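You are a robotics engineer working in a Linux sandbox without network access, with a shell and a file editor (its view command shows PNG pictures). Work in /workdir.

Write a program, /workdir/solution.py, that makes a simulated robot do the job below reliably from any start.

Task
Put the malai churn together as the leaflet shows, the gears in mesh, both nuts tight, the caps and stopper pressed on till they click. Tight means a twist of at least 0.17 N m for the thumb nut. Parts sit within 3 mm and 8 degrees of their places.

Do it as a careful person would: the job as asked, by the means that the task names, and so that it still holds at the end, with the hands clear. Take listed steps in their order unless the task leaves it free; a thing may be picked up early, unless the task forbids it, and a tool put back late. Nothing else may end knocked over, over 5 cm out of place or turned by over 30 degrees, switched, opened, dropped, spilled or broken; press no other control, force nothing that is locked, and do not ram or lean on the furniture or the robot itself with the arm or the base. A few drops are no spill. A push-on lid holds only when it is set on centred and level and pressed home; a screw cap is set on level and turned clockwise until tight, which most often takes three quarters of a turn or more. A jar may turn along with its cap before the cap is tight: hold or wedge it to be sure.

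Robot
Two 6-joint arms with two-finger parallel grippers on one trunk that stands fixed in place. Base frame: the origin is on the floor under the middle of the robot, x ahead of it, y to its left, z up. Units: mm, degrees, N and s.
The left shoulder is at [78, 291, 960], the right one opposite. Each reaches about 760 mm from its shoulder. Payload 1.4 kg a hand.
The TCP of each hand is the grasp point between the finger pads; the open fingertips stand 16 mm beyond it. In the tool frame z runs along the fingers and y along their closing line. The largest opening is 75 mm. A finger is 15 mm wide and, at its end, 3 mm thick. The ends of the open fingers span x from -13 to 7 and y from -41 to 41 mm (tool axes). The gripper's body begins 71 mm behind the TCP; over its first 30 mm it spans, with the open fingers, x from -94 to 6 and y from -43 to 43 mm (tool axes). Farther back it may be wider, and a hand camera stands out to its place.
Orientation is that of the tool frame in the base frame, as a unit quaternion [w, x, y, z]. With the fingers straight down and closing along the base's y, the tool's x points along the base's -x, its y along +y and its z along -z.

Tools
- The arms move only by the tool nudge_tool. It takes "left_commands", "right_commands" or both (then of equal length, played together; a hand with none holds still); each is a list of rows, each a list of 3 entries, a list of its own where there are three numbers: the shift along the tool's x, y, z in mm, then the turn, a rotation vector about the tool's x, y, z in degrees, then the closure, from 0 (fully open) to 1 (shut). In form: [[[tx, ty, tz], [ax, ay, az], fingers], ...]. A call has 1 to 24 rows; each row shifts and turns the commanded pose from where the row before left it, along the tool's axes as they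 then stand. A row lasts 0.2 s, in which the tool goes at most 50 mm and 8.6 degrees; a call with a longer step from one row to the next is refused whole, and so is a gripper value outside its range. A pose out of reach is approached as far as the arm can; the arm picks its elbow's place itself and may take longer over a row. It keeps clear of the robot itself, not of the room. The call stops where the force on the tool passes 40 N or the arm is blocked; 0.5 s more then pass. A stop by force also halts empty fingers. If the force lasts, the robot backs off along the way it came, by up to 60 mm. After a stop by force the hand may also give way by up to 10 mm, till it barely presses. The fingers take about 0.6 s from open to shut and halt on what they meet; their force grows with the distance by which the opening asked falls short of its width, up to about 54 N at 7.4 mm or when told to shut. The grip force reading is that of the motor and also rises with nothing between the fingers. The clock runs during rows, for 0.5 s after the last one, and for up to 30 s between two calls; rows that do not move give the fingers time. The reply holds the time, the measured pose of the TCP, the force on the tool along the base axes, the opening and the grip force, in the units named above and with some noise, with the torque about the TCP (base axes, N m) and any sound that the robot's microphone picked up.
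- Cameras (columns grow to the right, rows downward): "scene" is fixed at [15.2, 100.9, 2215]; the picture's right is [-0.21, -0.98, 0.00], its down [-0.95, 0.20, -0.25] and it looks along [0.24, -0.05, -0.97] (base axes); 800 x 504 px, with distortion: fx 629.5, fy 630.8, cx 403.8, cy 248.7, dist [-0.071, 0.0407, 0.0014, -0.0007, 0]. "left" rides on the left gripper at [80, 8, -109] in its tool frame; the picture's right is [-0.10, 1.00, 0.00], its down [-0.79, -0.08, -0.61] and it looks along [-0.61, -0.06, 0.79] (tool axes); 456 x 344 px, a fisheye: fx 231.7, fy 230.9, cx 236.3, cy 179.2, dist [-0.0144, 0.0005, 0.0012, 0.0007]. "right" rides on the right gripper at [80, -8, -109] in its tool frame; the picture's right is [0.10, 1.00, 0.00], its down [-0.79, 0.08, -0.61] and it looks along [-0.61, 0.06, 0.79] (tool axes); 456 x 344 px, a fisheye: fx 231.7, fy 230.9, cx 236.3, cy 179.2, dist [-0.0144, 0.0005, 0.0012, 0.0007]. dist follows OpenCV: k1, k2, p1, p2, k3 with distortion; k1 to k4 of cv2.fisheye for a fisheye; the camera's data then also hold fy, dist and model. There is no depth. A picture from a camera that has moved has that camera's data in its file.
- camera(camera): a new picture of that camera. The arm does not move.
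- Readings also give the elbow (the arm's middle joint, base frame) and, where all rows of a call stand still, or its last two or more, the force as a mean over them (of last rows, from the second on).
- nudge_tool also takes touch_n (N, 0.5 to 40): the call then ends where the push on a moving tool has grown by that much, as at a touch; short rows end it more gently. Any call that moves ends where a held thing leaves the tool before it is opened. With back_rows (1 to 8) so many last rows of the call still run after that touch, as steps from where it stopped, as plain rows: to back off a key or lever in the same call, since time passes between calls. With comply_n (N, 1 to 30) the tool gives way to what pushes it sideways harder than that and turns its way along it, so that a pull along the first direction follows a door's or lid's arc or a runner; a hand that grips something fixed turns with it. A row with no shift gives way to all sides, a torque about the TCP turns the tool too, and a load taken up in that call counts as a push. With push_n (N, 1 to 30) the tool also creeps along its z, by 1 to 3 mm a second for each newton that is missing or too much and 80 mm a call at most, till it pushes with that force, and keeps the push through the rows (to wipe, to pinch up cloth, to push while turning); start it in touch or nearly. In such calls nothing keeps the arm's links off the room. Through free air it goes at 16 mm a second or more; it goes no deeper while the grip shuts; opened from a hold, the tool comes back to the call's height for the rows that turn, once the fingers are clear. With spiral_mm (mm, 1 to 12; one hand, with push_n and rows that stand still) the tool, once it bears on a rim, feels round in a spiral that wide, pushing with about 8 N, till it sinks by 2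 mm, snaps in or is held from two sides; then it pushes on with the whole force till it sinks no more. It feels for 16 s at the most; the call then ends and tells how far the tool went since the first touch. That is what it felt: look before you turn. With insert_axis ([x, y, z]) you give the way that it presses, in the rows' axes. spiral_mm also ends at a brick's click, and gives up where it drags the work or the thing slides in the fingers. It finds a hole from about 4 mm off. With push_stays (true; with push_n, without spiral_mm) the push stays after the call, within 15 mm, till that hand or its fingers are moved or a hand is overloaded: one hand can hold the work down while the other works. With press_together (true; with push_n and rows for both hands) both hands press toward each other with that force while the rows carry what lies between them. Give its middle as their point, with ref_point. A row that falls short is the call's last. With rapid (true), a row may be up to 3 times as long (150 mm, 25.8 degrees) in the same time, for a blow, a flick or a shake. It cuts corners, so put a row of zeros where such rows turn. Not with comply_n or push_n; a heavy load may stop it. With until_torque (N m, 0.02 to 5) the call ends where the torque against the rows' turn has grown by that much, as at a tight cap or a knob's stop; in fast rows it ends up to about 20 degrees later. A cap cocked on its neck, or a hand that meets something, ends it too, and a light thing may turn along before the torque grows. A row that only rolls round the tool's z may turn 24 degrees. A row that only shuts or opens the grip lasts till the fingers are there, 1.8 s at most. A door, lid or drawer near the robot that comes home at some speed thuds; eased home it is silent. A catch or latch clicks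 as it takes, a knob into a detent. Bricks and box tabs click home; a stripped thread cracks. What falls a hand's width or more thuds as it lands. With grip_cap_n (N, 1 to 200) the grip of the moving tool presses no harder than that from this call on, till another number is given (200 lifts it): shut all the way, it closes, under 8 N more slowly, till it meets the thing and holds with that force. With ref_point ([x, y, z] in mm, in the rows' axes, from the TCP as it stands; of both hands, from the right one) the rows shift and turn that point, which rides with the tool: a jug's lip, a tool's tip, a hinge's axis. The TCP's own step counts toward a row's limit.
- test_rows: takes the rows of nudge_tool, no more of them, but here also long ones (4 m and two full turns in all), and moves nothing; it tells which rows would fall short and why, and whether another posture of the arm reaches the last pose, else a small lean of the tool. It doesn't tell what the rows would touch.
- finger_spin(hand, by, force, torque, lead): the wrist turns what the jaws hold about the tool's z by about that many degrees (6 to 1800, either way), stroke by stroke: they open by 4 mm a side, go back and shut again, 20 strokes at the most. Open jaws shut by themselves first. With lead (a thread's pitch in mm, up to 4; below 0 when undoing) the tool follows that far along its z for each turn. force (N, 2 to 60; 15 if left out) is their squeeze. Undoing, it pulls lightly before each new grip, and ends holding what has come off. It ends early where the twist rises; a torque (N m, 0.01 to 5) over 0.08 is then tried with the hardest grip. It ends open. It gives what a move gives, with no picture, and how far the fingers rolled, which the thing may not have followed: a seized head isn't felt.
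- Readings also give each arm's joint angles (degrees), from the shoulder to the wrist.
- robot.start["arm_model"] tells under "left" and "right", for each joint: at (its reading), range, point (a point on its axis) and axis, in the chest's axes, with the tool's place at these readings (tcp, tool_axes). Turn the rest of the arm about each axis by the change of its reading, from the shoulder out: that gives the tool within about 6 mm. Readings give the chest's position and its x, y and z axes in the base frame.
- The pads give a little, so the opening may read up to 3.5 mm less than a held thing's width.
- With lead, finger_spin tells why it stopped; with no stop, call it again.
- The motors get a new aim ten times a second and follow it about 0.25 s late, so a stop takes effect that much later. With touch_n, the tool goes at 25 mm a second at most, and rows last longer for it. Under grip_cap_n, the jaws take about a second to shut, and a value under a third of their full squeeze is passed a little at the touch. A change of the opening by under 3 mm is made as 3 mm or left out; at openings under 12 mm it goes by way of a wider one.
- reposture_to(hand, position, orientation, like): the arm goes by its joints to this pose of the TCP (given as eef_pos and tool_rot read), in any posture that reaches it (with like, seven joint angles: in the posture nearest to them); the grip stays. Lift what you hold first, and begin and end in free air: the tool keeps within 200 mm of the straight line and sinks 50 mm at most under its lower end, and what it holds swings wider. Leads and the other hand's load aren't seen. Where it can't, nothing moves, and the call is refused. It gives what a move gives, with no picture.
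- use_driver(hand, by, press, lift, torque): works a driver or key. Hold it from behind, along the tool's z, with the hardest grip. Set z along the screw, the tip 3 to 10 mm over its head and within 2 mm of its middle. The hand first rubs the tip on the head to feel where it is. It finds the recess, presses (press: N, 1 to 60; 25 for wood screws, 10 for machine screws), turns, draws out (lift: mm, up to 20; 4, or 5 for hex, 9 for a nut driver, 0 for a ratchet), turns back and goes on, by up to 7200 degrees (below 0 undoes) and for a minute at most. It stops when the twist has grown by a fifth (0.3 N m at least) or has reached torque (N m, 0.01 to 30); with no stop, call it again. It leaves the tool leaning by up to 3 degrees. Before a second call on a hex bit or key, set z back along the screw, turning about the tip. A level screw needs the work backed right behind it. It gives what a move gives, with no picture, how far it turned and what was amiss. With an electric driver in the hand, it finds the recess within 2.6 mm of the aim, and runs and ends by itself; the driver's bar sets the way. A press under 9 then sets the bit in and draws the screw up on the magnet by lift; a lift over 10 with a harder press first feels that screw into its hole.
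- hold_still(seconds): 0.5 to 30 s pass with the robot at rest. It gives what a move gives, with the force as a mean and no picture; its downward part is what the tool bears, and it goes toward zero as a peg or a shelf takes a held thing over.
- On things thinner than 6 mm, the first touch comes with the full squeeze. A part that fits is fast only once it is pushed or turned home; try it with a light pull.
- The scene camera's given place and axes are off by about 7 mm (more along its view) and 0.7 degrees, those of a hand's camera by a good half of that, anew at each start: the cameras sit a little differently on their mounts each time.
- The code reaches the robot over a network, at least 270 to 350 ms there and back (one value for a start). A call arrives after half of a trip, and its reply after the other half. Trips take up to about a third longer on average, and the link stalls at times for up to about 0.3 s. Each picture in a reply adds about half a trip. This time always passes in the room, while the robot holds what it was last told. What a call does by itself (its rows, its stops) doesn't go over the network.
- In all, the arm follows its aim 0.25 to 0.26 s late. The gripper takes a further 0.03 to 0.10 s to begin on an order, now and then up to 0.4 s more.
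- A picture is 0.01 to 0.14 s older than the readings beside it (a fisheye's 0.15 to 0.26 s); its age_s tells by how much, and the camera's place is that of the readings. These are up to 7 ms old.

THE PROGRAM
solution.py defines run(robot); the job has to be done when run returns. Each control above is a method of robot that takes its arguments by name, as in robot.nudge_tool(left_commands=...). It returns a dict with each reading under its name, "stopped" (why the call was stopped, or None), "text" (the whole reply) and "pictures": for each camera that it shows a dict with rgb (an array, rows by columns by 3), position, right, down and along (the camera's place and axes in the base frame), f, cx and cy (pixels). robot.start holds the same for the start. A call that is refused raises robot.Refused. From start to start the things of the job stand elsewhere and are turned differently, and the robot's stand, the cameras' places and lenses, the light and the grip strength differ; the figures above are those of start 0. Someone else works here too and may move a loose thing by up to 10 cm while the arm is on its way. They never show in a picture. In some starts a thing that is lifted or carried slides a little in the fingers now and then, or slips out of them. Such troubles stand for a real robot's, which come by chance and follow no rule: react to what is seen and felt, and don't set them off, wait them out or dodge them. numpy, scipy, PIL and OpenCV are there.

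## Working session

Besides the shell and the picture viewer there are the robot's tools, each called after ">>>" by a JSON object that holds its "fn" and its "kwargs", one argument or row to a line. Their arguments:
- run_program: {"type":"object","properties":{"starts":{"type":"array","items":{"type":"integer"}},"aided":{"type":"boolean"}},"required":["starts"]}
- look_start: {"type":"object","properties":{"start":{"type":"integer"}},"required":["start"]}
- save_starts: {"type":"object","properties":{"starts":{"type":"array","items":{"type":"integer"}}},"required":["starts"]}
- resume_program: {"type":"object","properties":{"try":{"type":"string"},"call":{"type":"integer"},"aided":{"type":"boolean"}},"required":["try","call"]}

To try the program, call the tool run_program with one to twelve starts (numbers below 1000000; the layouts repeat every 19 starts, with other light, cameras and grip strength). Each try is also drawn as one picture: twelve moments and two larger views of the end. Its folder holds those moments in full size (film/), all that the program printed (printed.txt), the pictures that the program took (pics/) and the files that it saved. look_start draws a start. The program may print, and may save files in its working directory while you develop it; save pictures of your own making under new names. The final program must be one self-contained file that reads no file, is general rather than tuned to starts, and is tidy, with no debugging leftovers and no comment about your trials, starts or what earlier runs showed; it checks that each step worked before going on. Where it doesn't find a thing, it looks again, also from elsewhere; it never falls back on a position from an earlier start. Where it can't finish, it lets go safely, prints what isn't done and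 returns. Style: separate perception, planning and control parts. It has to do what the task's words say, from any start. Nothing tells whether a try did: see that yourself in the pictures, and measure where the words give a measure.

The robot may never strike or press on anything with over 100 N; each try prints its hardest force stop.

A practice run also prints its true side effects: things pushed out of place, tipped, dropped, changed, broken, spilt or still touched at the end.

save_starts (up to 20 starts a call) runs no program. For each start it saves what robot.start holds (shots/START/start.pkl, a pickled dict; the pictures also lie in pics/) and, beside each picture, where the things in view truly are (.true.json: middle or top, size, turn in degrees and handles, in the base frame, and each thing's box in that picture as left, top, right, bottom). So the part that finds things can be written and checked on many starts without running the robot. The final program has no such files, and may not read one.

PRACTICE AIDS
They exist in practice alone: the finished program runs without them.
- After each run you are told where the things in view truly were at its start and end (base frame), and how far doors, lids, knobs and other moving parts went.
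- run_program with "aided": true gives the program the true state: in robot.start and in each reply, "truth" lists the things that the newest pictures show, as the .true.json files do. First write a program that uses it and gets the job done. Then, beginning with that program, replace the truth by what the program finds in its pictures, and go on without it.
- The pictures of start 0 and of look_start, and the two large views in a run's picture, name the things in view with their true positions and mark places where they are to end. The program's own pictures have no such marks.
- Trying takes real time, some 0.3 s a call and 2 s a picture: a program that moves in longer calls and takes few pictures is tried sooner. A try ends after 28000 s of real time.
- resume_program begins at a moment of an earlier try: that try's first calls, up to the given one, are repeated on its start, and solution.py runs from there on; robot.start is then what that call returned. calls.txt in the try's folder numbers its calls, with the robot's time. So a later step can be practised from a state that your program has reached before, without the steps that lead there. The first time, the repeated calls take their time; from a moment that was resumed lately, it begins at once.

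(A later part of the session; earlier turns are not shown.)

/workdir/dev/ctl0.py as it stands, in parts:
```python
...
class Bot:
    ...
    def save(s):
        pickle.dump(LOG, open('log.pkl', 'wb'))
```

>>> {"fn": "run_program", "kwargs": {
  "starts": [43,44,45,46,47,48,49,50,51,52,53,54]
}}

```text
start 43: the program ran to its end; ended at 2097 s after 1069 calls; force stops 0; side effects: none; picture: runs/036_start43/film.png
truly, at the start (base frame, mm): churn pot middle [430.0, 27.0, 792.0], turned 164.0 degrees; churn spindle middle [346.0, 256.0, 810.0], turned -88.0 degrees; churn paddle middle [320.0, 395.0, 759.0], turned 85.0 degrees; churn paddle middle [547.0, 405.0, 759.0], turned -143.0 degrees; paddle spacer middle [259.0, 240.0, 744.0], turned -162.0 degrees; churn lid middle [528.0, 243.0, 769.0], turned 92.0 degrees; brass bush middle [257.0, -195.0, 751.0], turned -84.0 degrees; small gear middle [258.0, -293.0, 755.0], turned 67.0 degrees; thrust ring middle [436.0, -252.0, 752.0], turned -113.0 degrees; crank gear middle [468.0, -204.0, 771.0], turned 168.0 degrees; axle cap middle [365.0, -222.0, 757.0], turned -72.0 degrees; spindle cap middle [308.0, -215.0, 757.0], turned -140.0 degrees; filler stopper middle [312.0, -316.0, 758.0], turned -13.0 degrees; thumb nut middle [445.0, -332.0, 757.0], turned -75.0 degrees; thumb nut middle [559.0, -315.0, 752.0], turned -91.0 degrees; gear board middle [408.0, -243.0, 745.0], turned -92.0 degrees
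truly, at the end (base frame, mm): churn pot middle [316.0, -6.0, 792.0], turned 136.0 degrees; churn spindle middle [316.0, -6.0, 806.0], turned -107.0 degrees; churn lid middle [316.0, -7.0, 844.0], turned -44.0 degrees; brass bush middle [316.0, -6.0, 832.0], turned -66.0 degrees; small gear middle [317.0, -6.0, 848.0], turned 133.0 degrees; thrust ring middle [347.0, 26.0, 838.0], turned -97.0 degrees; crank gear middle [347.0, 26.0, 861.0], turned -43.0 degrees; axle cap middle [346.0, 25.0, 861.0], turned -39.0 degrees; spindle cap middle [316.0, -6.0, 865.0], turned -120.0 degrees; filler stopper middle [291.0, -33.0, 833.0], turned 35.0 degrees; thumb nut middle [263.0, 44.0, 838.0], turned -21.0 degrees; thumb nut middle [369.0, -56.0, 838.0], turned 17.0 degrees; gear board middle [408.0, -243.0, 745.0], turned -92.0 degrees; paddle board middle [434.0, 329.0, 754.0], turned -88.0 degrees
The churn is put together.

start 44: the program ran to its end; ended at 1997 s after 1039 calls; force stops 0; side effects: none; picture: runs/036_start44/film.png
truly, at the start (base frame, mm): churn pot middle [398.0, 57.0, 792.0], turned -7.0 degrees; churn spindle middle [323.0, 270.0, 810.0], turned -98.0 degrees; churn paddle middle [293.0, 471.0, 758.0], turned -11.0 degrees; churn paddle middle [278.0, 393.0, 749.0], turned -103.0 degrees; paddle spacer middle [249.0, 247.0, 744.0], turned 96.0 degrees; churn lid middle [455.0, 418.0, 769.0], turned 163.0 degrees; brass bush middle [264.0, -157.0, 757.0], turned 60.0 degrees; small gear middle [397.0, -185.0, 759.0], turned -24.0 degrees; thrust ring middle [372.0, -182.0, 752.0], turned 98.0 degrees; crank gear middle [467.0, -177.0, 771.0], turned 89.0 degrees; axle cap middle [352.0, -245.0, 757.0], turned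 -28.0 degrees; spindle cap middle [353.0, -285.0, 757.0], turned -77.0 degrees; filler stopper middle [260.0, -297.0, 751.0], turned -29.0 degrees; thumb nut middle [469.0, -297.0, 757.0], turned 40.0 degrees; thumb nut middle [321.0, -188.0, 757.0], turned 174.0 degrees; gear board middle [406.0, -211.0, 745.0], turned -86.0 degrees
truly, at the end (base frame, mm): churn pot middle [314.0, 5.0, 792.0], turned -37.0 degrees; churn spindle middle [314.0, 5.0, 806.0], turned -95.0 degrees; churn lid middle [314.0, 5.0, 844.0], turned 143.0 degrees; brass bush middle [314.0, 5.0, 832.0], turned 75.0 degrees; small gear middle [314.0, 5.0, 848.0], turned -34.0 degrees; thrust ring middle [287.0, -31.0, 838.0], turned 164.0 degrees; crank gear middle [287.0, -31.0, 861.0], turned 143.0 degrees; axle cap middle [287.0, -31.0, 861.0], turned 13.0 degrees; spindle cap middle [314.0, 5.0, 865.0], turned -24.0 degrees; filler stopper middle [335.0, 34.0, 833.0], turned 144.0 degrees; thumb nut middle [373.0, -39.0, 838.0], turned 61.0 degrees; thumb nut middle [256.0, 49.0, 838.0], turned -174.0 degrees; paddle board middle [425.0, 326.0, 754.0], turned -98.0 degrees; gear board middle [406.0, -211.0, 745.0], turned -86.0 degrees
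While fitting the paddle: the paddle is not where it was
The churn is put together.

start 45: the program ran to its end; ended at 1983 s after 1044 calls; force stops 0; side effects: none; picture: runs/036_start45/film.png
truly, at the start (base frame, mm): churn pot middle [456.0, -51.0, 792.0], turned 19.0 degrees; churn spindle middle [305.0, 169.0, 810.0], turned -92.0 degrees; churn paddle middle [280.0, 241.0, 759.0], turned -26.0 degrees; churn paddle middle [456.0, 123.0, 759.0], turned -166.0 degrees; paddle spacer middle [361.0, 198.0, 754.0], turned 69.0 degrees; churn lid middle [543.0, 294.0, 768.0], turned -21.0 degrees; brass bush middle [343.0, -412.0, 757.0], turned -159.0 degrees; small gear middle [264.0, -391.0, 749.0], turned 28.0 degrees; thrust ring middle [407.0, -424.0, 752.0], turned 144.0 degrees; crank gear middle [341.0, -274.0, 771.0], turned -171.0 degrees; axle cap middle [444.0, -344.0, 757.0], turned 15.0 degrees; spindle cap middle [374.0, -364.0, 757.0], turned 121.0 degrees; filler stopper middle [437.0, -287.0, 758.0], turned 91.0 degrees; thumb nut middle [543.0, -269.0, 757.0], turned 95.0 degrees; thumb nut middle [508.0, -316.0, 757.0], turned -77.0 degrees; gear board middle [441.0, -339.0, 745.0], turned -92.0 degrees
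truly, at the end (base frame, mm): churn pot middle [309.0, -2.0, 792.0], turned -32.0 degrees; churn spindle middle [309.0, -2.0, 806.0], turned -91.0 degrees; churn lid middle [309.0, -3.0, 844.0], turned -31.0 degrees; brass bush middle [309.0, -2.0, 832.0], turned -83.0 degrees; small gear middle [309.0, -2.0, 848.0], turned 149.0 degrees; crank gear middle [331.0, 35.0, 861.0], turned -32.0 degrees; axle cap middle [332.0, 35.0, 861.0], turned 72.0 degrees; spindle cap middle [309.0, -2.0, 865.0], turned -161.0 degrees; filler stopper middle [290.0, -33.0, 833.0], turned 147.0 degrees; thumb nut middle [247.0, 36.0, 838.0], turned -160.0 degrees; thumb nut middle [372.0, -41.0, 838.0], turned -43.0 degrees; paddle board middle [397.0, 236.0, 754.0], turned -92.0 degrees; gear board middle [441.0, -339.0, 745.0], turned -92.0 degrees
While fitting the nut: the nut does not go into its place
The churn is put together.

start 46: the program ran to its end; ended at 1927 s after 986 calls; force stops 0; side effects: none; picture: runs/036_start46/film.png
truly, at the start (base frame, mm): churn pot middle [393.0, 57.0, 792.0], turned 23.0 degrees; churn spindle middle [315.0, 278.0, 810.0], turned -102.0 degrees; churn paddle middle [281.0, 313.0, 759.0], turned 77.0 degrees; churn paddle middle [386.0, 376.0, 759.0], turned -102.0 degrees; paddle spacer middle [620.0, 116.0, 744.0], turned 124.0 degrees; churn lid middle [529.0, 327.0, 769.0], turned -171.0 degrees; brass bush middle [261.0, -318.0, 751.0], turned 88.0 degrees; small gear middle [357.0, -302.0, 759.0], turned -98.0 degrees; thrust ring middle [363.0, -180.0, 752.0], turned 161.0 degrees; crank gear middle [457.0, -244.0, 771.0], turned -161.0 degrees; axle cap middle [386.0, -355.0, 757.0], turned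 141.0 degrees; spindle cap middle [523.0, -206.0, 757.0], turned 92.0 degrees; filler stopper middle [561.0, -304.0, 752.0], turned 60.0 degrees; thumb nut middle [276.0, -244.0, 757.0], turned 162.0 degrees; thumb nut middle [534.0, -243.0, 757.0], turned -180.0 degrees; paddle board middle [417.0, 329.0, 754.0], turned -102.0 degrees
truly, at the end (base frame, mm): churn pot middle [310.0, 1.0, 792.0], turned -54.0 degrees; churn spindle middle [310.0, 1.0, 806.0], turned -118.0 degrees; churn lid middle [309.0, 1.0, 844.0], turned 126.0 degrees; brass bush middle [309.0, 1.0, 832.0], turned -161.0 degrees; small gear middle [310.0, 1.0, 848.0], turned -59.0 degrees; thrust ring middle [273.0, -25.0, 838.0], turned -178.0 degrees; crank gear middle [273.0, -25.0, 861.0], turned 127.0 degrees; axle cap middle [273.0, -25.0, 861.0], turned -167.0 degrees; spindle cap middle [310.0, 1.0, 865.0], turned 89.0 degrees; filler stopper middle [338.0, 22.0, 833.0], turned 125.0 degrees; thumb nut middle [267.0, 60.0, 838.0], turned -177.0 degrees; thumb nut middle [352.0, -59.0, 838.0], turned 140.0 degrees; gear board middle [410.0, -272.0, 745.0], turned -88.0 degrees; paddle board middle [417.0, 329.0, 754.0], turned -102.0 degrees
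The churn is put together.

start 47: the program ran to its end; ended at 1908 s after 945 calls; force stops 0; side effects: none; picture: runs/036_start47/film.png
truly, at the start (base frame, mm): churn pot middle [431.0, 4.0, 792.0], turned 35.0 degrees; churn spindle middle [390.0, 237.0, 810.0], turned -87.0 degrees; churn paddle middle [331.0, 175.0, 749.0], turned 108.0 degrees; churn paddle middle [447.0, 223.0, 759.0], turned 121.0 degrees; paddle spacer middle [308.0, 386.0, 744.0], turned 20.0 degrees; churn lid middle [621.0, 363.0, 768.0], turned 132.0 degrees; brass bush middle [570.0, -274.0, 757.0], turned -39.0 degrees; small gear middle [473.0, -194.0, 759.0], turned -69.0 degrees; thrust ring middle [435.0, -354.0, 752.0], turned 169.0 degrees; crank gear middle [590.0, -173.0, 771.0], turned 147.0 degrees; axle cap middle [313.0, -163.0, 749.0], turned 92.0 degrees; spindle cap middle [312.0, -222.0, 747.0], turned -50.0 degrees; filler stopper middle [420.0, -244.0, 758.0], turned -102.0 degrees; thumb nut middle [359.0, -350.0, 757.0], turned 0.0 degrees; thumb nut middle [437.0, -306.0, 757.0], turned -142.0 degrees; gear board middle [467.0, -260.0, 745.0], turned -90.0 degrees
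truly, at the end (base frame, mm): churn pot middle [357.0, 0.0, 792.0], turned -44.0 degrees; churn lid middle [356.0, 0.0, 844.0], turned 136.0 degrees; small gear middle [356.0, -1.0, 848.0], turned -44.0 degrees; crank gear middle [326.0, -32.0, 861.0], turned 136.0 degrees; axle cap middle [325.0, -32.0, 861.0], turned 117.0 degrees; spindle cap middle [356.0, 0.0, 865.0], turned -2.0 degrees; filler stopper middle [381.0, 26.0, 833.0], turned -70.0 degrees; thumb nut middle [410.0, -50.0, 838.0], turned 34.0 degrees; thumb nut middle [304.0, 51.0, 838.0], turned -92.0 degrees; paddle board middle [476.0, 312.0, 754.0], turned -87.0 degrees; gear board middle [467.0, -260.0, 745.0], turned -90.0 degrees
The churn is put together.

start 48: the program ran to its end; ended at 2182 s after 1199 calls; force stops 0; side effects: none; picture: runs/036_start48/film.png
truly, at the start (base frame, mm): churn pot middle [379.0, -3.0, 792.0], turned 5.0 degrees; churn spindle middle [277.0, 250.0, 810.0], turned -90.0 degrees; churn paddle middle [429.0, 424.0, 759.0], turned 65.0 degrees; churn paddle middle [194.0, 294.0, 751.0], turned 100.0 degrees; paddle spacer middle [265.0, 189.0, 750.0], turned -131.0 degrees; churn lid middle [395.0, 245.0, 769.0], turned -62.0 degrees; brass bush middle [378.0, -203.0, 757.0], turned 108.0 degrees; small gear middle [221.0, -293.0, 759.0], turned 70.0 degrees; thrust ring middle [383.0, -300.0, 752.0], turned 67.0 degrees; crank gear middle [460.0, -202.0, 771.0], turned 61.0 degrees; axle cap middle [400.0, -347.0, 757.0], turned -19.0 degrees; spindle cap middle [506.0, -293.0, 747.0], turned -158.0 degrees; filler stopper middle [370.0, -255.0, 758.0], turned 1.0 degrees; thumb nut middle [232.0, -355.0, 757.0], turned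 -94.0 degrees; thumb nut middle [297.0, -334.0, 757.0], turned -21.0 degrees; gear board middle [339.0, -288.0, 745.0], turned -92.0 degrees
truly, at the end (base frame, mm): churn pot middle [325.0, 15.0, 792.0], turned -46.0 degrees; churn spindle middle [325.0, 14.0, 806.0], turned -105.0 degrees; churn lid middle [324.0, 15.0, 844.0], turned -46.0 degrees; brass bush middle [324.0, 15.0, 832.0], turned 138.0 degrees; small gear middle [324.0, 14.0, 848.0], turned -45.0 degrees; thrust ring middle [356.0, 45.0, 838.0], turned 88.0 degrees; crank gear middle [356.0, 46.0, 861.0], turned -46.0 degrees; axle cap middle [356.0, 45.0, 861.0], turned 35.0 degrees; spindle cap middle [324.0, 14.0, 865.0], turned -120.0 degrees; filler stopper middle [298.0, -10.0, 833.0], turned 44.0 degrees; thumb nut middle [275.0, 68.0, 838.0], turned -100.0 degrees; thumb nut middle [376.0, -38.0, 838.0], turned 8.0 degrees; gear board middle [339.0, -288.0, 745.0], turned -92.0 degrees; paddle board middle [367.0, 320.0, 754.0], turned -90.0 degrees
While fitting the paddle: there is no way to take the paddle to its place
While fitting the paddle: there is no way to take the paddle to its place
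The churn is put together.

start 49: the program ran to its end; ended at 2251 s after 1146 calls; force stops 0; side effects: none; picture: runs/036_start49/film.png
truly, at the start (base frame, mm): churn pot middle [479.0, 50.0, 792.0], turned 143.0 degrees; churn spindle middle [439.0, 337.0, 810.0], turned -83.0 degrees; churn paddle middle [369.0, 268.0, 751.0], turned 62.0 degrees; churn paddle middle [446.0, 476.0, 759.0], turned 152.0 degrees; paddle spacer middle [616.0, 334.0, 754.0], turned -153.0 degrees; churn lid middle [607.0, 448.0, 769.0], turned -172.0 degrees; brass bush middle [506.0, -134.0, 757.0], turned 21.0 degrees; small gear middle [431.0, -230.0, 759.0], turned -69.0 degrees; thrust ring middle [417.0, -205.0, 752.0], turned -91.0 degrees; crank gear middle [588.0, -163.0, 771.0], turned -91.0 degrees; axle cap middle [648.0, -209.0, 757.0], turned 45.0 degrees; spindle cap middle [510.0, -208.0, 757.0], turned 7.0 degrees; filler stopper middle [398.0, -153.0, 758.0], turned -176.0 degrees; thumb nut middle [633.0, -298.0, 757.0], turned -59.0 degrees; thumb nut middle [462.0, -289.0, 757.0], turned 2.0 degrees; gear board middle [517.0, -217.0, 745.0], turned -91.0 degrees
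truly, at the end (base frame, mm): churn pot middle [411.0, 0.0, 792.0], turned 145.0 degrees; churn spindle middle [411.0, 0.0, 806.0], turned -99.0 degrees; churn lid middle [411.0, -1.0, 844.0], turned 145.0 degrees; brass bush middle [411.0, 0.0, 832.0], turned 44.0 degrees; small gear middle [412.0, 0.0, 848.0], turned -38.0 degrees; thrust ring middle [386.0, -36.0, 838.0], turned -6.0 degrees; crank gear middle [386.0, -37.0, 861.0], turned 147.0 degrees; axle cap middle [386.0, -37.0, 861.0], turned 83.0 degrees; spindle cap middle [411.0, 0.0, 865.0], turned 30.0 degrees; filler stopper middle [432.0, 29.0, 833.0], turned -160.0 degrees; thumb nut middle [471.0, -41.0, 838.0], turned -62.0 degrees; thumb nut middle [351.0, 42.0, 838.0], turned 39.0 degrees; paddle board middle [521.0, 417.0, 754.0], turned -83.0 degrees; gear board middle [517.0, -217.0, 745.0], turned -91.0 degrees
The churn is put together.

start 50: the program ran to its end; ended at 2014 s after 1144 calls; force stops 0; side effects: none; picture: runs/036_start50/film.png
truly, at the start (base frame, mm): churn pot middle [363.0, 14.0, 792.0], turned -145.0 degrees; churn spindle middle [249.0, 200.0, 810.0], turned -92.0 degrees; churn paddle middle [211.0, 266.0, 759.0], turned -144.0 degrees; churn paddle middle [302.0, 308.0, 759.0], turned -92.0 degrees; paddle spacer middle [269.0, 415.0, 744.0], turned 89.0 degrees; churn lid middle [493.0, 318.0, 767.0], turned -134.0 degrees; brass bush middle [397.0, -363.0, 757.0], turned -119.0 degrees; small gear middle [455.0, -311.0, 759.0], turned 29.0 degrees; thrust ring middle [213.0, -369.0, 742.0], turned -158.0 degrees; crank gear middle [490.0, -229.0, 771.0], turned 30.0 degrees; axle cap middle [399.0, -307.0, 757.0], turned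 101.0 degrees; spindle cap middle [235.0, -281.0, 757.0], turned 116.0 degrees; filler stopper middle [344.0, -286.0, 758.0], turned 66.0 degrees; thumb nut middle [278.0, -312.0, 757.0], turned 175.0 degrees; thumb nut middle [493.0, -369.0, 757.0], turned -46.0 degrees; gear board middle [366.0, -303.0, 745.0], turned -91.0 degrees
truly, at the end (base frame, mm): churn pot middle [273.0, -30.0, 792.0], turned -96.0 degrees; churn spindle middle [273.0, -30.0, 806.0], turned -158.0 degrees; churn lid middle [272.0, -30.0, 844.0], turned 84.0 degrees; brass bush middle [273.0, -30.0, 832.0], turned -59.0 degrees; small gear middle [273.0, -30.0, 848.0], turned 82.0 degrees; crank gear middle [228.0, -25.0, 861.0], turned 83.0 degrees; axle cap middle [229.0, -25.0, 861.0], turned 122.0 degrees; spindle cap middle [273.0, -30.0, 865.0], turned -129.0 degrees; filler stopper middle [308.0, -34.0, 833.0], turned 93.0 degrees; thumb nut middle [265.0, -102.0, 838.0], turned -176.0 degrees; thumb nut middle [281.0, 43.0, 838.0], turned 12.0 degrees; gear board middle [366.0, -303.0, 745.0], turned -91.0 degrees; paddle board middle [341.0, 267.0, 754.0], turned -92.0 degrees
The churn is put together.

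start 51: the program ran to its end; ended at 2107 s after 1083 calls; force stops 0; side effects: none; picture: runs/036_start51/film.png
truly, at the start (base frame, mm): churn pot middle [490.0, 30.0, 792.0], turned -22.0 degrees; churn spindle middle [398.0, 278.0, 810.0], turned -98.0 degrees; churn paddle middle [389.0, 436.0, 759.0], turned 41.0 degrees; churn paddle middle [460.0, 355.0, 759.0], turned -98.0 degrees; paddle spacer middle [497.0, 232.0, 754.0], turned -30.0 degrees; churn lid middle [580.0, 430.0, 769.0], turned -103.0 degrees; brass bush middle [541.0, -198.0, 757.0], turned -61.0 degrees; small gear middle [459.0, -326.0, 759.0], turned 176.0 degrees; thrust ring middle [475.0, -239.0, 752.0], turned -123.0 degrees; crank gear middle [635.0, -189.0, 771.0], turned -63.0 degrees; axle cap middle [377.0, -276.0, 747.0], turned -111.0 degrees; spindle cap middle [472.0, -191.0, 757.0], turned -90.0 degrees; filler stopper middle [561.0, -272.0, 758.0], turned 171.0 degrees; thumb nut middle [408.0, -232.0, 757.0], turned -14.0 degrees; thumb nut middle [658.0, -329.0, 757.0], turned 34.0 degrees; paddle board middle [496.0, 336.0, 754.0], turned -98.0 degrees
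truly, at the end (base frame, mm): churn pot middle [414.0, 4.0, 792.0], turned -61.0 degrees; churn spindle middle [414.0, 3.0, 806.0], turned -124.0 degrees; churn lid middle [414.0, 3.0, 844.0], turned 119.0 degrees; brass bush middle [414.0, 3.0, 832.0], turned -40.0 degrees; small gear middle [414.0, 3.0, 848.0], turned -131.0 degrees; thrust ring middle [376.0, -19.0, 838.0], turned -110.0 degrees; crank gear middle [376.0, -18.0, 861.0], turned 119.0 degrees; axle cap middle [376.0, -19.0, 861.0], turned -163.0 degrees; spindle cap middle [414.0, 3.0, 865.0], turned -68.0 degrees; filler stopper middle [445.0, 20.0, 833.0], turned -162.0 degrees; thumb nut middle [379.0, 68.0, 838.0], turned -15.0 degrees; thumb nut middle [450.0, -60.0, 838.0], turned 46.0 degrees; paddle board middle [496.0, 336.0, 754.0], turned -98.0 degrees; gear board middle [541.0, -245.0, 745.0], turned -87.0 degrees
While fitting the lid: the lid is not where it was
The churn is put together.

start 52: the program ran to its end; ended at 1962 s after 976 calls; force stops 0; side effects: none; picture: runs/036_start52/film.png
truly, at the start (base frame, mm): churn pot middle [463.0, 107.0, 792.0], turned -148.0 degrees; churn spindle middle [398.0, 322.0, 810.0], turned -87.0 degrees; churn paddle middle [335.0, 429.0, 758.0], turned 137.0 degrees; churn paddle middle [357.0, 269.0, 759.0], turned -2.0 degrees; paddle spacer middle [512.0, 286.0, 754.0], turned -54.0 degrees; churn lid middle [610.0, 431.0, 769.0], turned 6.0 degrees; brass bush middle [423.0, -179.0, 757.0], turned -15.0 degrees; small gear middle [542.0, -262.0, 759.0], turned -14.0 degrees; thrust ring middle [452.0, -304.0, 752.0], turned 111.0 degrees; crank gear middle [318.0, -188.0, 768.0], turned 5.0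 degrees; axle cap middle [572.0, -137.0, 757.0], turned 151.0 degrees; spindle cap middle [527.0, -130.0, 757.0], turned -68.0 degrees; filler stopper middle [467.0, -193.0, 758.0], turned 59.0 degrees; thumb nut middle [432.0, -247.0, 757.0], turned -177.0 degrees; thumb nut middle [588.0, -217.0, 757.0], turned -54.0 degrees; gear board middle [469.0, -216.0, 745.0], turned -94.0 degrees
truly, at the end (base frame, mm): churn pot middle [359.0, 4.0, 792.0], turned 135.0 degrees; churn spindle middle [358.0, 4.0, 806.0], turned -106.0 degrees; churn lid middle [358.0, 4.0, 844.0], turned -45.0 degrees; brass bush middle [358.0, 4.0, 832.0], turned 24.0 degrees; small gear middle [358.0, 4.0, 848.0], turned -47.0 degrees; crank gear middle [389.0, 35.0, 861.0], turned -45.0 degrees; axle cap middle [389.0, 35.0, 861.0], turned -174.0 degrees; spindle cap middle [358.0, 4.0, 865.0], turned -39.0 degrees; filler stopper middle [332.0, -21.0, 833.0], turned 92.0 degrees; thumb nut middle [307.0, 56.0, 838.0], turned -146.0 degrees; thumb nut middle [410.0, -48.0, 838.0], turned -38.0 degrees; gear board middle [469.0, -216.0, 745.0], turned -94.0 degrees; paddle board middle [483.0, 397.0, 754.0], turned -87.0 degrees
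The churn is put together.

start 53: the program ran to its end; ended at 2061 s after 1061 calls; force stops 0; side effects: none; picture: runs/036_start53/film.png
truly, at the start (base frame, mm): churn pot middle [427.0, -53.0, 792.0], turned -175.0 degrees; churn spindle middle [327.0, 150.0, 810.0], turned -90.0 degrees; churn paddle middle [388.0, 157.0, 759.0], turned 71.0 degrees; churn paddle middle [257.0, 315.0, 749.0], turned 113.0 degrees; paddle spacer middle [258.0, 222.0, 744.0], turned 162.0 degrees; churn lid middle [390.0, 356.0, 767.0], turned 175.0 degrees; brass bush middle [262.0, -311.0, 747.0], turned -175.0 degrees; small gear middle [402.0, -447.0, 759.0], turned -119.0 degrees; thrust ring middle [345.0, -369.0, 752.0], turned -48.0 degrees; crank gear middle [454.0, -335.0, 771.0], turned -9.0 degrees; axle cap middle [236.0, -433.0, 749.0], turned -103.0 degrees; spindle cap middle [288.0, -395.0, 757.0], turned -142.0 degrees; filler stopper middle [544.0, -317.0, 758.0], turned 90.0 degrees; thumb nut middle [268.0, -366.0, 752.0], turned 91.0 degrees; thumb nut middle [527.0, -371.0, 757.0], turned 84.0 degrees; gear board middle [420.0, -364.0, 745.0], turned -88.0 degrees
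truly, at the end (base frame, mm): churn pot middle [314.0, 1.0, 792.0], turned 131.0 degrees; churn spindle middle [314.0, 1.0, 806.0], turned -111.0 degrees; churn lid middle [313.0, 1.0, 844.0], turned 131.0 degrees; brass bush middle [313.0, 2.0, 832.0], turned -27.0 degrees; small gear middle [314.0, 2.0, 848.0], turned -51.0 degrees; thrust ring middle [280.0, -27.0, 838.0], turned 21.0 degrees; crank gear middle [280.0, -28.0, 861.0], turned 130.0 degrees; axle cap middle [280.0, -28.0, 861.0], turned -86.0 degrees; spindle cap middle [314.0, 1.0, 865.0], turned -74.0 degrees; filler stopper middle [340.0, 25.0, 833.0], turned 147.0 degrees; thumb nut middle [266.0, 56.0, 838.0], turned 162.0 degrees; thumb nut middle [362.0, -54.0, 838.0], turned 84.0 degrees; gear board middle [420.0, -364.0, 745.0], turned -88.0 degrees; paddle board middle [417.0, 220.0, 754.0], turned -90.0 degrees
The churn is put together.

start 54: the program ran to its end; ended at 2212 s after 1177 calls; force stops 0; side effects: none; picture: runs/036_start54/film.png
truly, at the start (base frame, mm): churn pot middle [474.0, 25.0, 792.0], turned 17.0 degrees; churn spindle middle [377.0, 250.0, 810.0], turned -90.0 degrees; churn paddle middle [510.0, 174.0, 756.0], turned -108.0 degrees; churn paddle middle [329.0, 307.0, 759.0], turned -18.0 degrees; paddle spacer middle [344.0, 464.0, 744.0], turned 44.0 degrees; churn lid middle [548.0, 401.0, 769.0], turned -103.0 degrees; brass bush middle [447.0, -234.0, 757.0], turned -116.0 degrees; small gear middle [600.0, -204.0, 759.0], turned 65.0 degrees; thrust ring middle [532.0, -227.0, 752.0], turned -134.0 degrees; crank gear middle [309.0, -294.0, 767.0], turned -168.0 degrees; axle cap middle [554.0, -308.0, 757.0], turned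 31.0 degrees; spindle cap middle [449.0, -316.0, 757.0], turned 81.0 degrees; filler stopper middle [495.0, -286.0, 758.0], turned -137.0 degrees; thumb nut middle [401.0, -304.0, 757.0], turned 67.0 degrees; thumb nut middle [593.0, -267.0, 757.0], turned -107.0 degrees; gear board middle [469.0, -295.0, 745.0], turned -90.0 degrees
truly, at the end (base frame, mm): churn pot middle [352.0, 2.0, 792.0], turned -58.0 degrees; churn spindle middle [352.0, 2.0, 806.0], turned -114.0 degrees; churn paddle middle [352.0, 2.0, 805.0], turned -177.0 degrees; churn lid middle [351.0, 2.0, 844.0], turned 122.0 degrees; brass bush middle [352.0, 2.0, 832.0], turned -81.0 degrees; small gear middle [352.0, 2.0, 848.0], turned 125.0 degrees; thrust ring middle [314.0, -21.0, 838.0], turned -115.0 degrees; crank gear middle [314.0, -22.0, 861.0], turned 121.0 degrees; axle cap middle [314.0, -21.0, 861.0], turned 77.0 degrees; spindle cap middle [352.0, 2.0, 865.0], turned 121.0 degrees; filler stopper middle [382.0, 21.0, 833.0], turned -133.0 degrees; thumb nut middle [391.0, -60.0, 838.0], turned 84.0 degrees; thumb nut middle [313.0, 64.0, 838.0], turned -61.0 degrees; gear board middle [469.0, -295.0, 745.0], turned -90.0 degrees; paddle board middle [467.0, 320.0, 754.0], turned -90.0 degrees
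While fitting the spindle: the left arm fell short: stopped in row 7 (left hand): the held thing left the tool; the commanded pose is now the measured one
While fitting the stopper: the stopper does not go into its place
The churn is put together.
```

```bash
cd /workdir; md5sum solution.py tmp/final_036.py; wc solution.py; ls runs | tail -15; ls runs/036_start43
```

```text
b3a9e5691b9bdc264cdc750b703bc0dc  solution.py
b3a9e5691b9bdc264cdc750b703bc0dc  tmp/final_036.py
  2872  17927 143279 solution.py
035_start64
035_start65
035_start66
036_start43
036_start44
036_start45
036_start46
036_start47
036_start48
036_start49
036_start50
036_start51
036_start52
036_start53
036_start54
calls.txt
film
film.png
pics
printed.txt
solution.py
```

View /workdir/runs/036_start43/film.png

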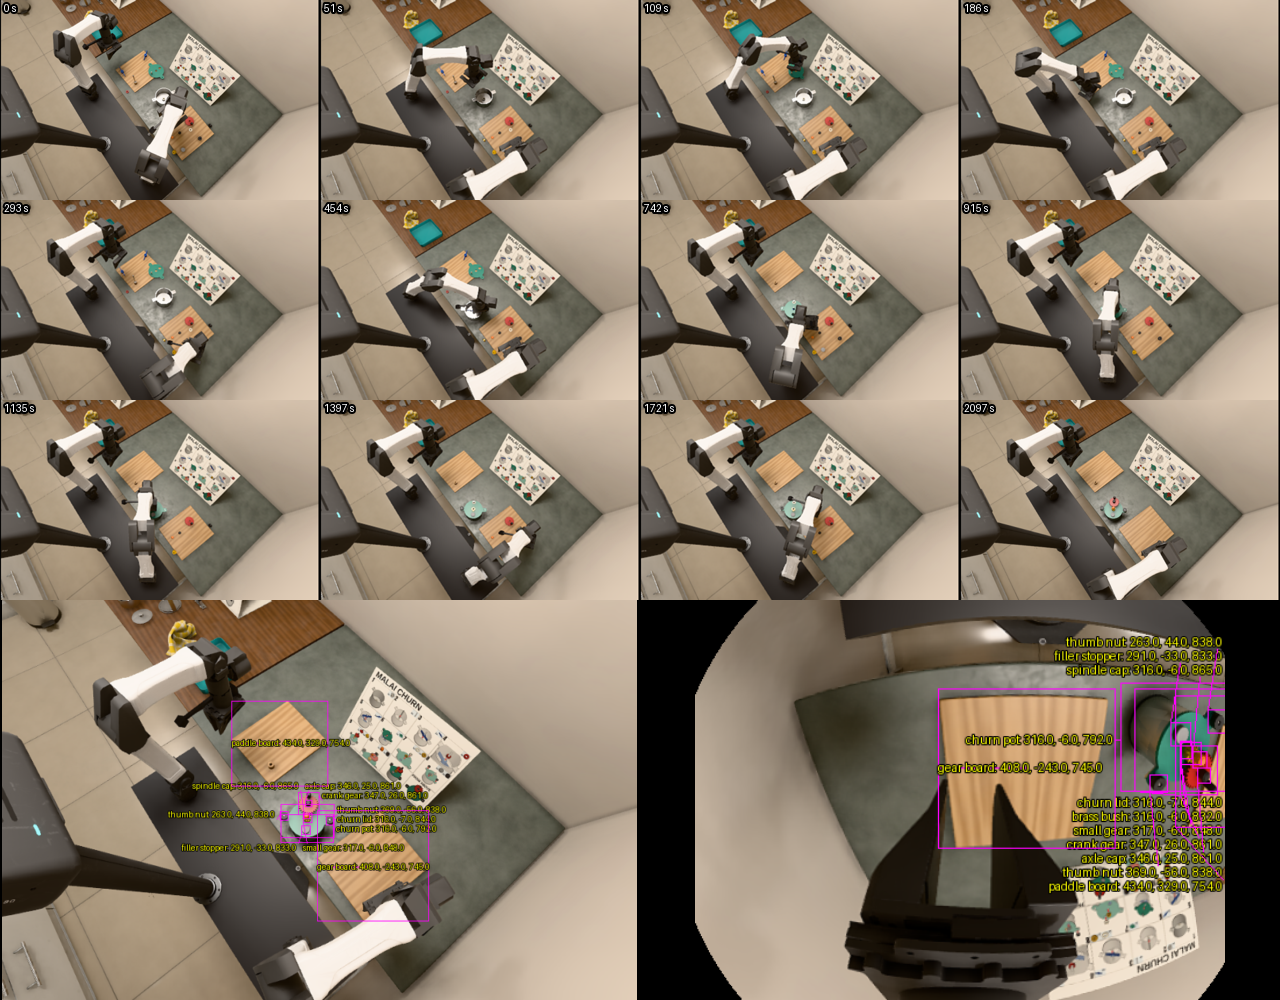

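```bash
cd /workdir; ls runs/036_start43/film; cat runs/036_start43/printed.txt; tail -5 runs/036_start43/calls.txt; ls runs/036_start43/pics | wc -l
```

```text
00_0s.png
01_51s.png
02_109s.png
03_186s.png
04_293s.png
05_454s.png
06_742s.png
07_915s.png
08_1135s.png
09_1397s.png
10_1721s.png
11_2097s.png
The churn is put together.
1065 2088.6 s nudge_tool
1066 2090.9 s nudge_tool
1067 2091.3 s camera
1068 2092.8 s reposture_to
1069 2096.8 s nudge_tool
456
```

```bash
cd /workdir; python3 - <<'E'
import glob,os,json
from PIL import Image, ImageDraw
ims=[]
for s in range(43,55):
    fs=sorted(glob.glob(f'runs/036_start{s}/pics/*.png'), key=lambda f:int(os.path.basename(f).split('_')[0]))
    print(s,[os.path.basename(f) for f in fs[-3:]])
    ims.append((s,fs[-1]))
W=Image.new('RGB',(456*4,344*3))
for i,(s,f) in enumerate(ims):
    im=Image.open(f).convert('RGB').resize((456,344))
    ImageDraw.Draw(im).text((4,4),str(s),fill=(255,255,0))
    W.paste(im,((i%4)*456,(i//4)*344))
W.save('tmp/end036.png')
E
```

```text
43 ['1116_right.png', '1122_right.png', '1135_right.png']
44 ['1094_right.png', '1097_right.png', '1106_right.png']
45 ['1093_right.png', '1099_right.png', '1109_right.png']
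46 ['1037_right.png', '1042_right.png', '1052_right.png']
47 ['995_left.png', '998_left.png', '1009_left.png']
48 ['1256_right.png', '1259_right.png', '1267_right.png']
49 ['1197_right.png', '1203_right.png', '1215_right.png']
50 ['1195_right.png', '1200_right.png', '1210_right.png']
51 ['1133_right.png', '1139_right.png', '1150_right.png']
52 ['1029_right.png', '1031_right.png', '1041_right.png']
53 ['1114_right.png', '1117_right.png', '1127_right.png']
54 ['1231_right.png', '1234_right.png', '1245_right.png']
```

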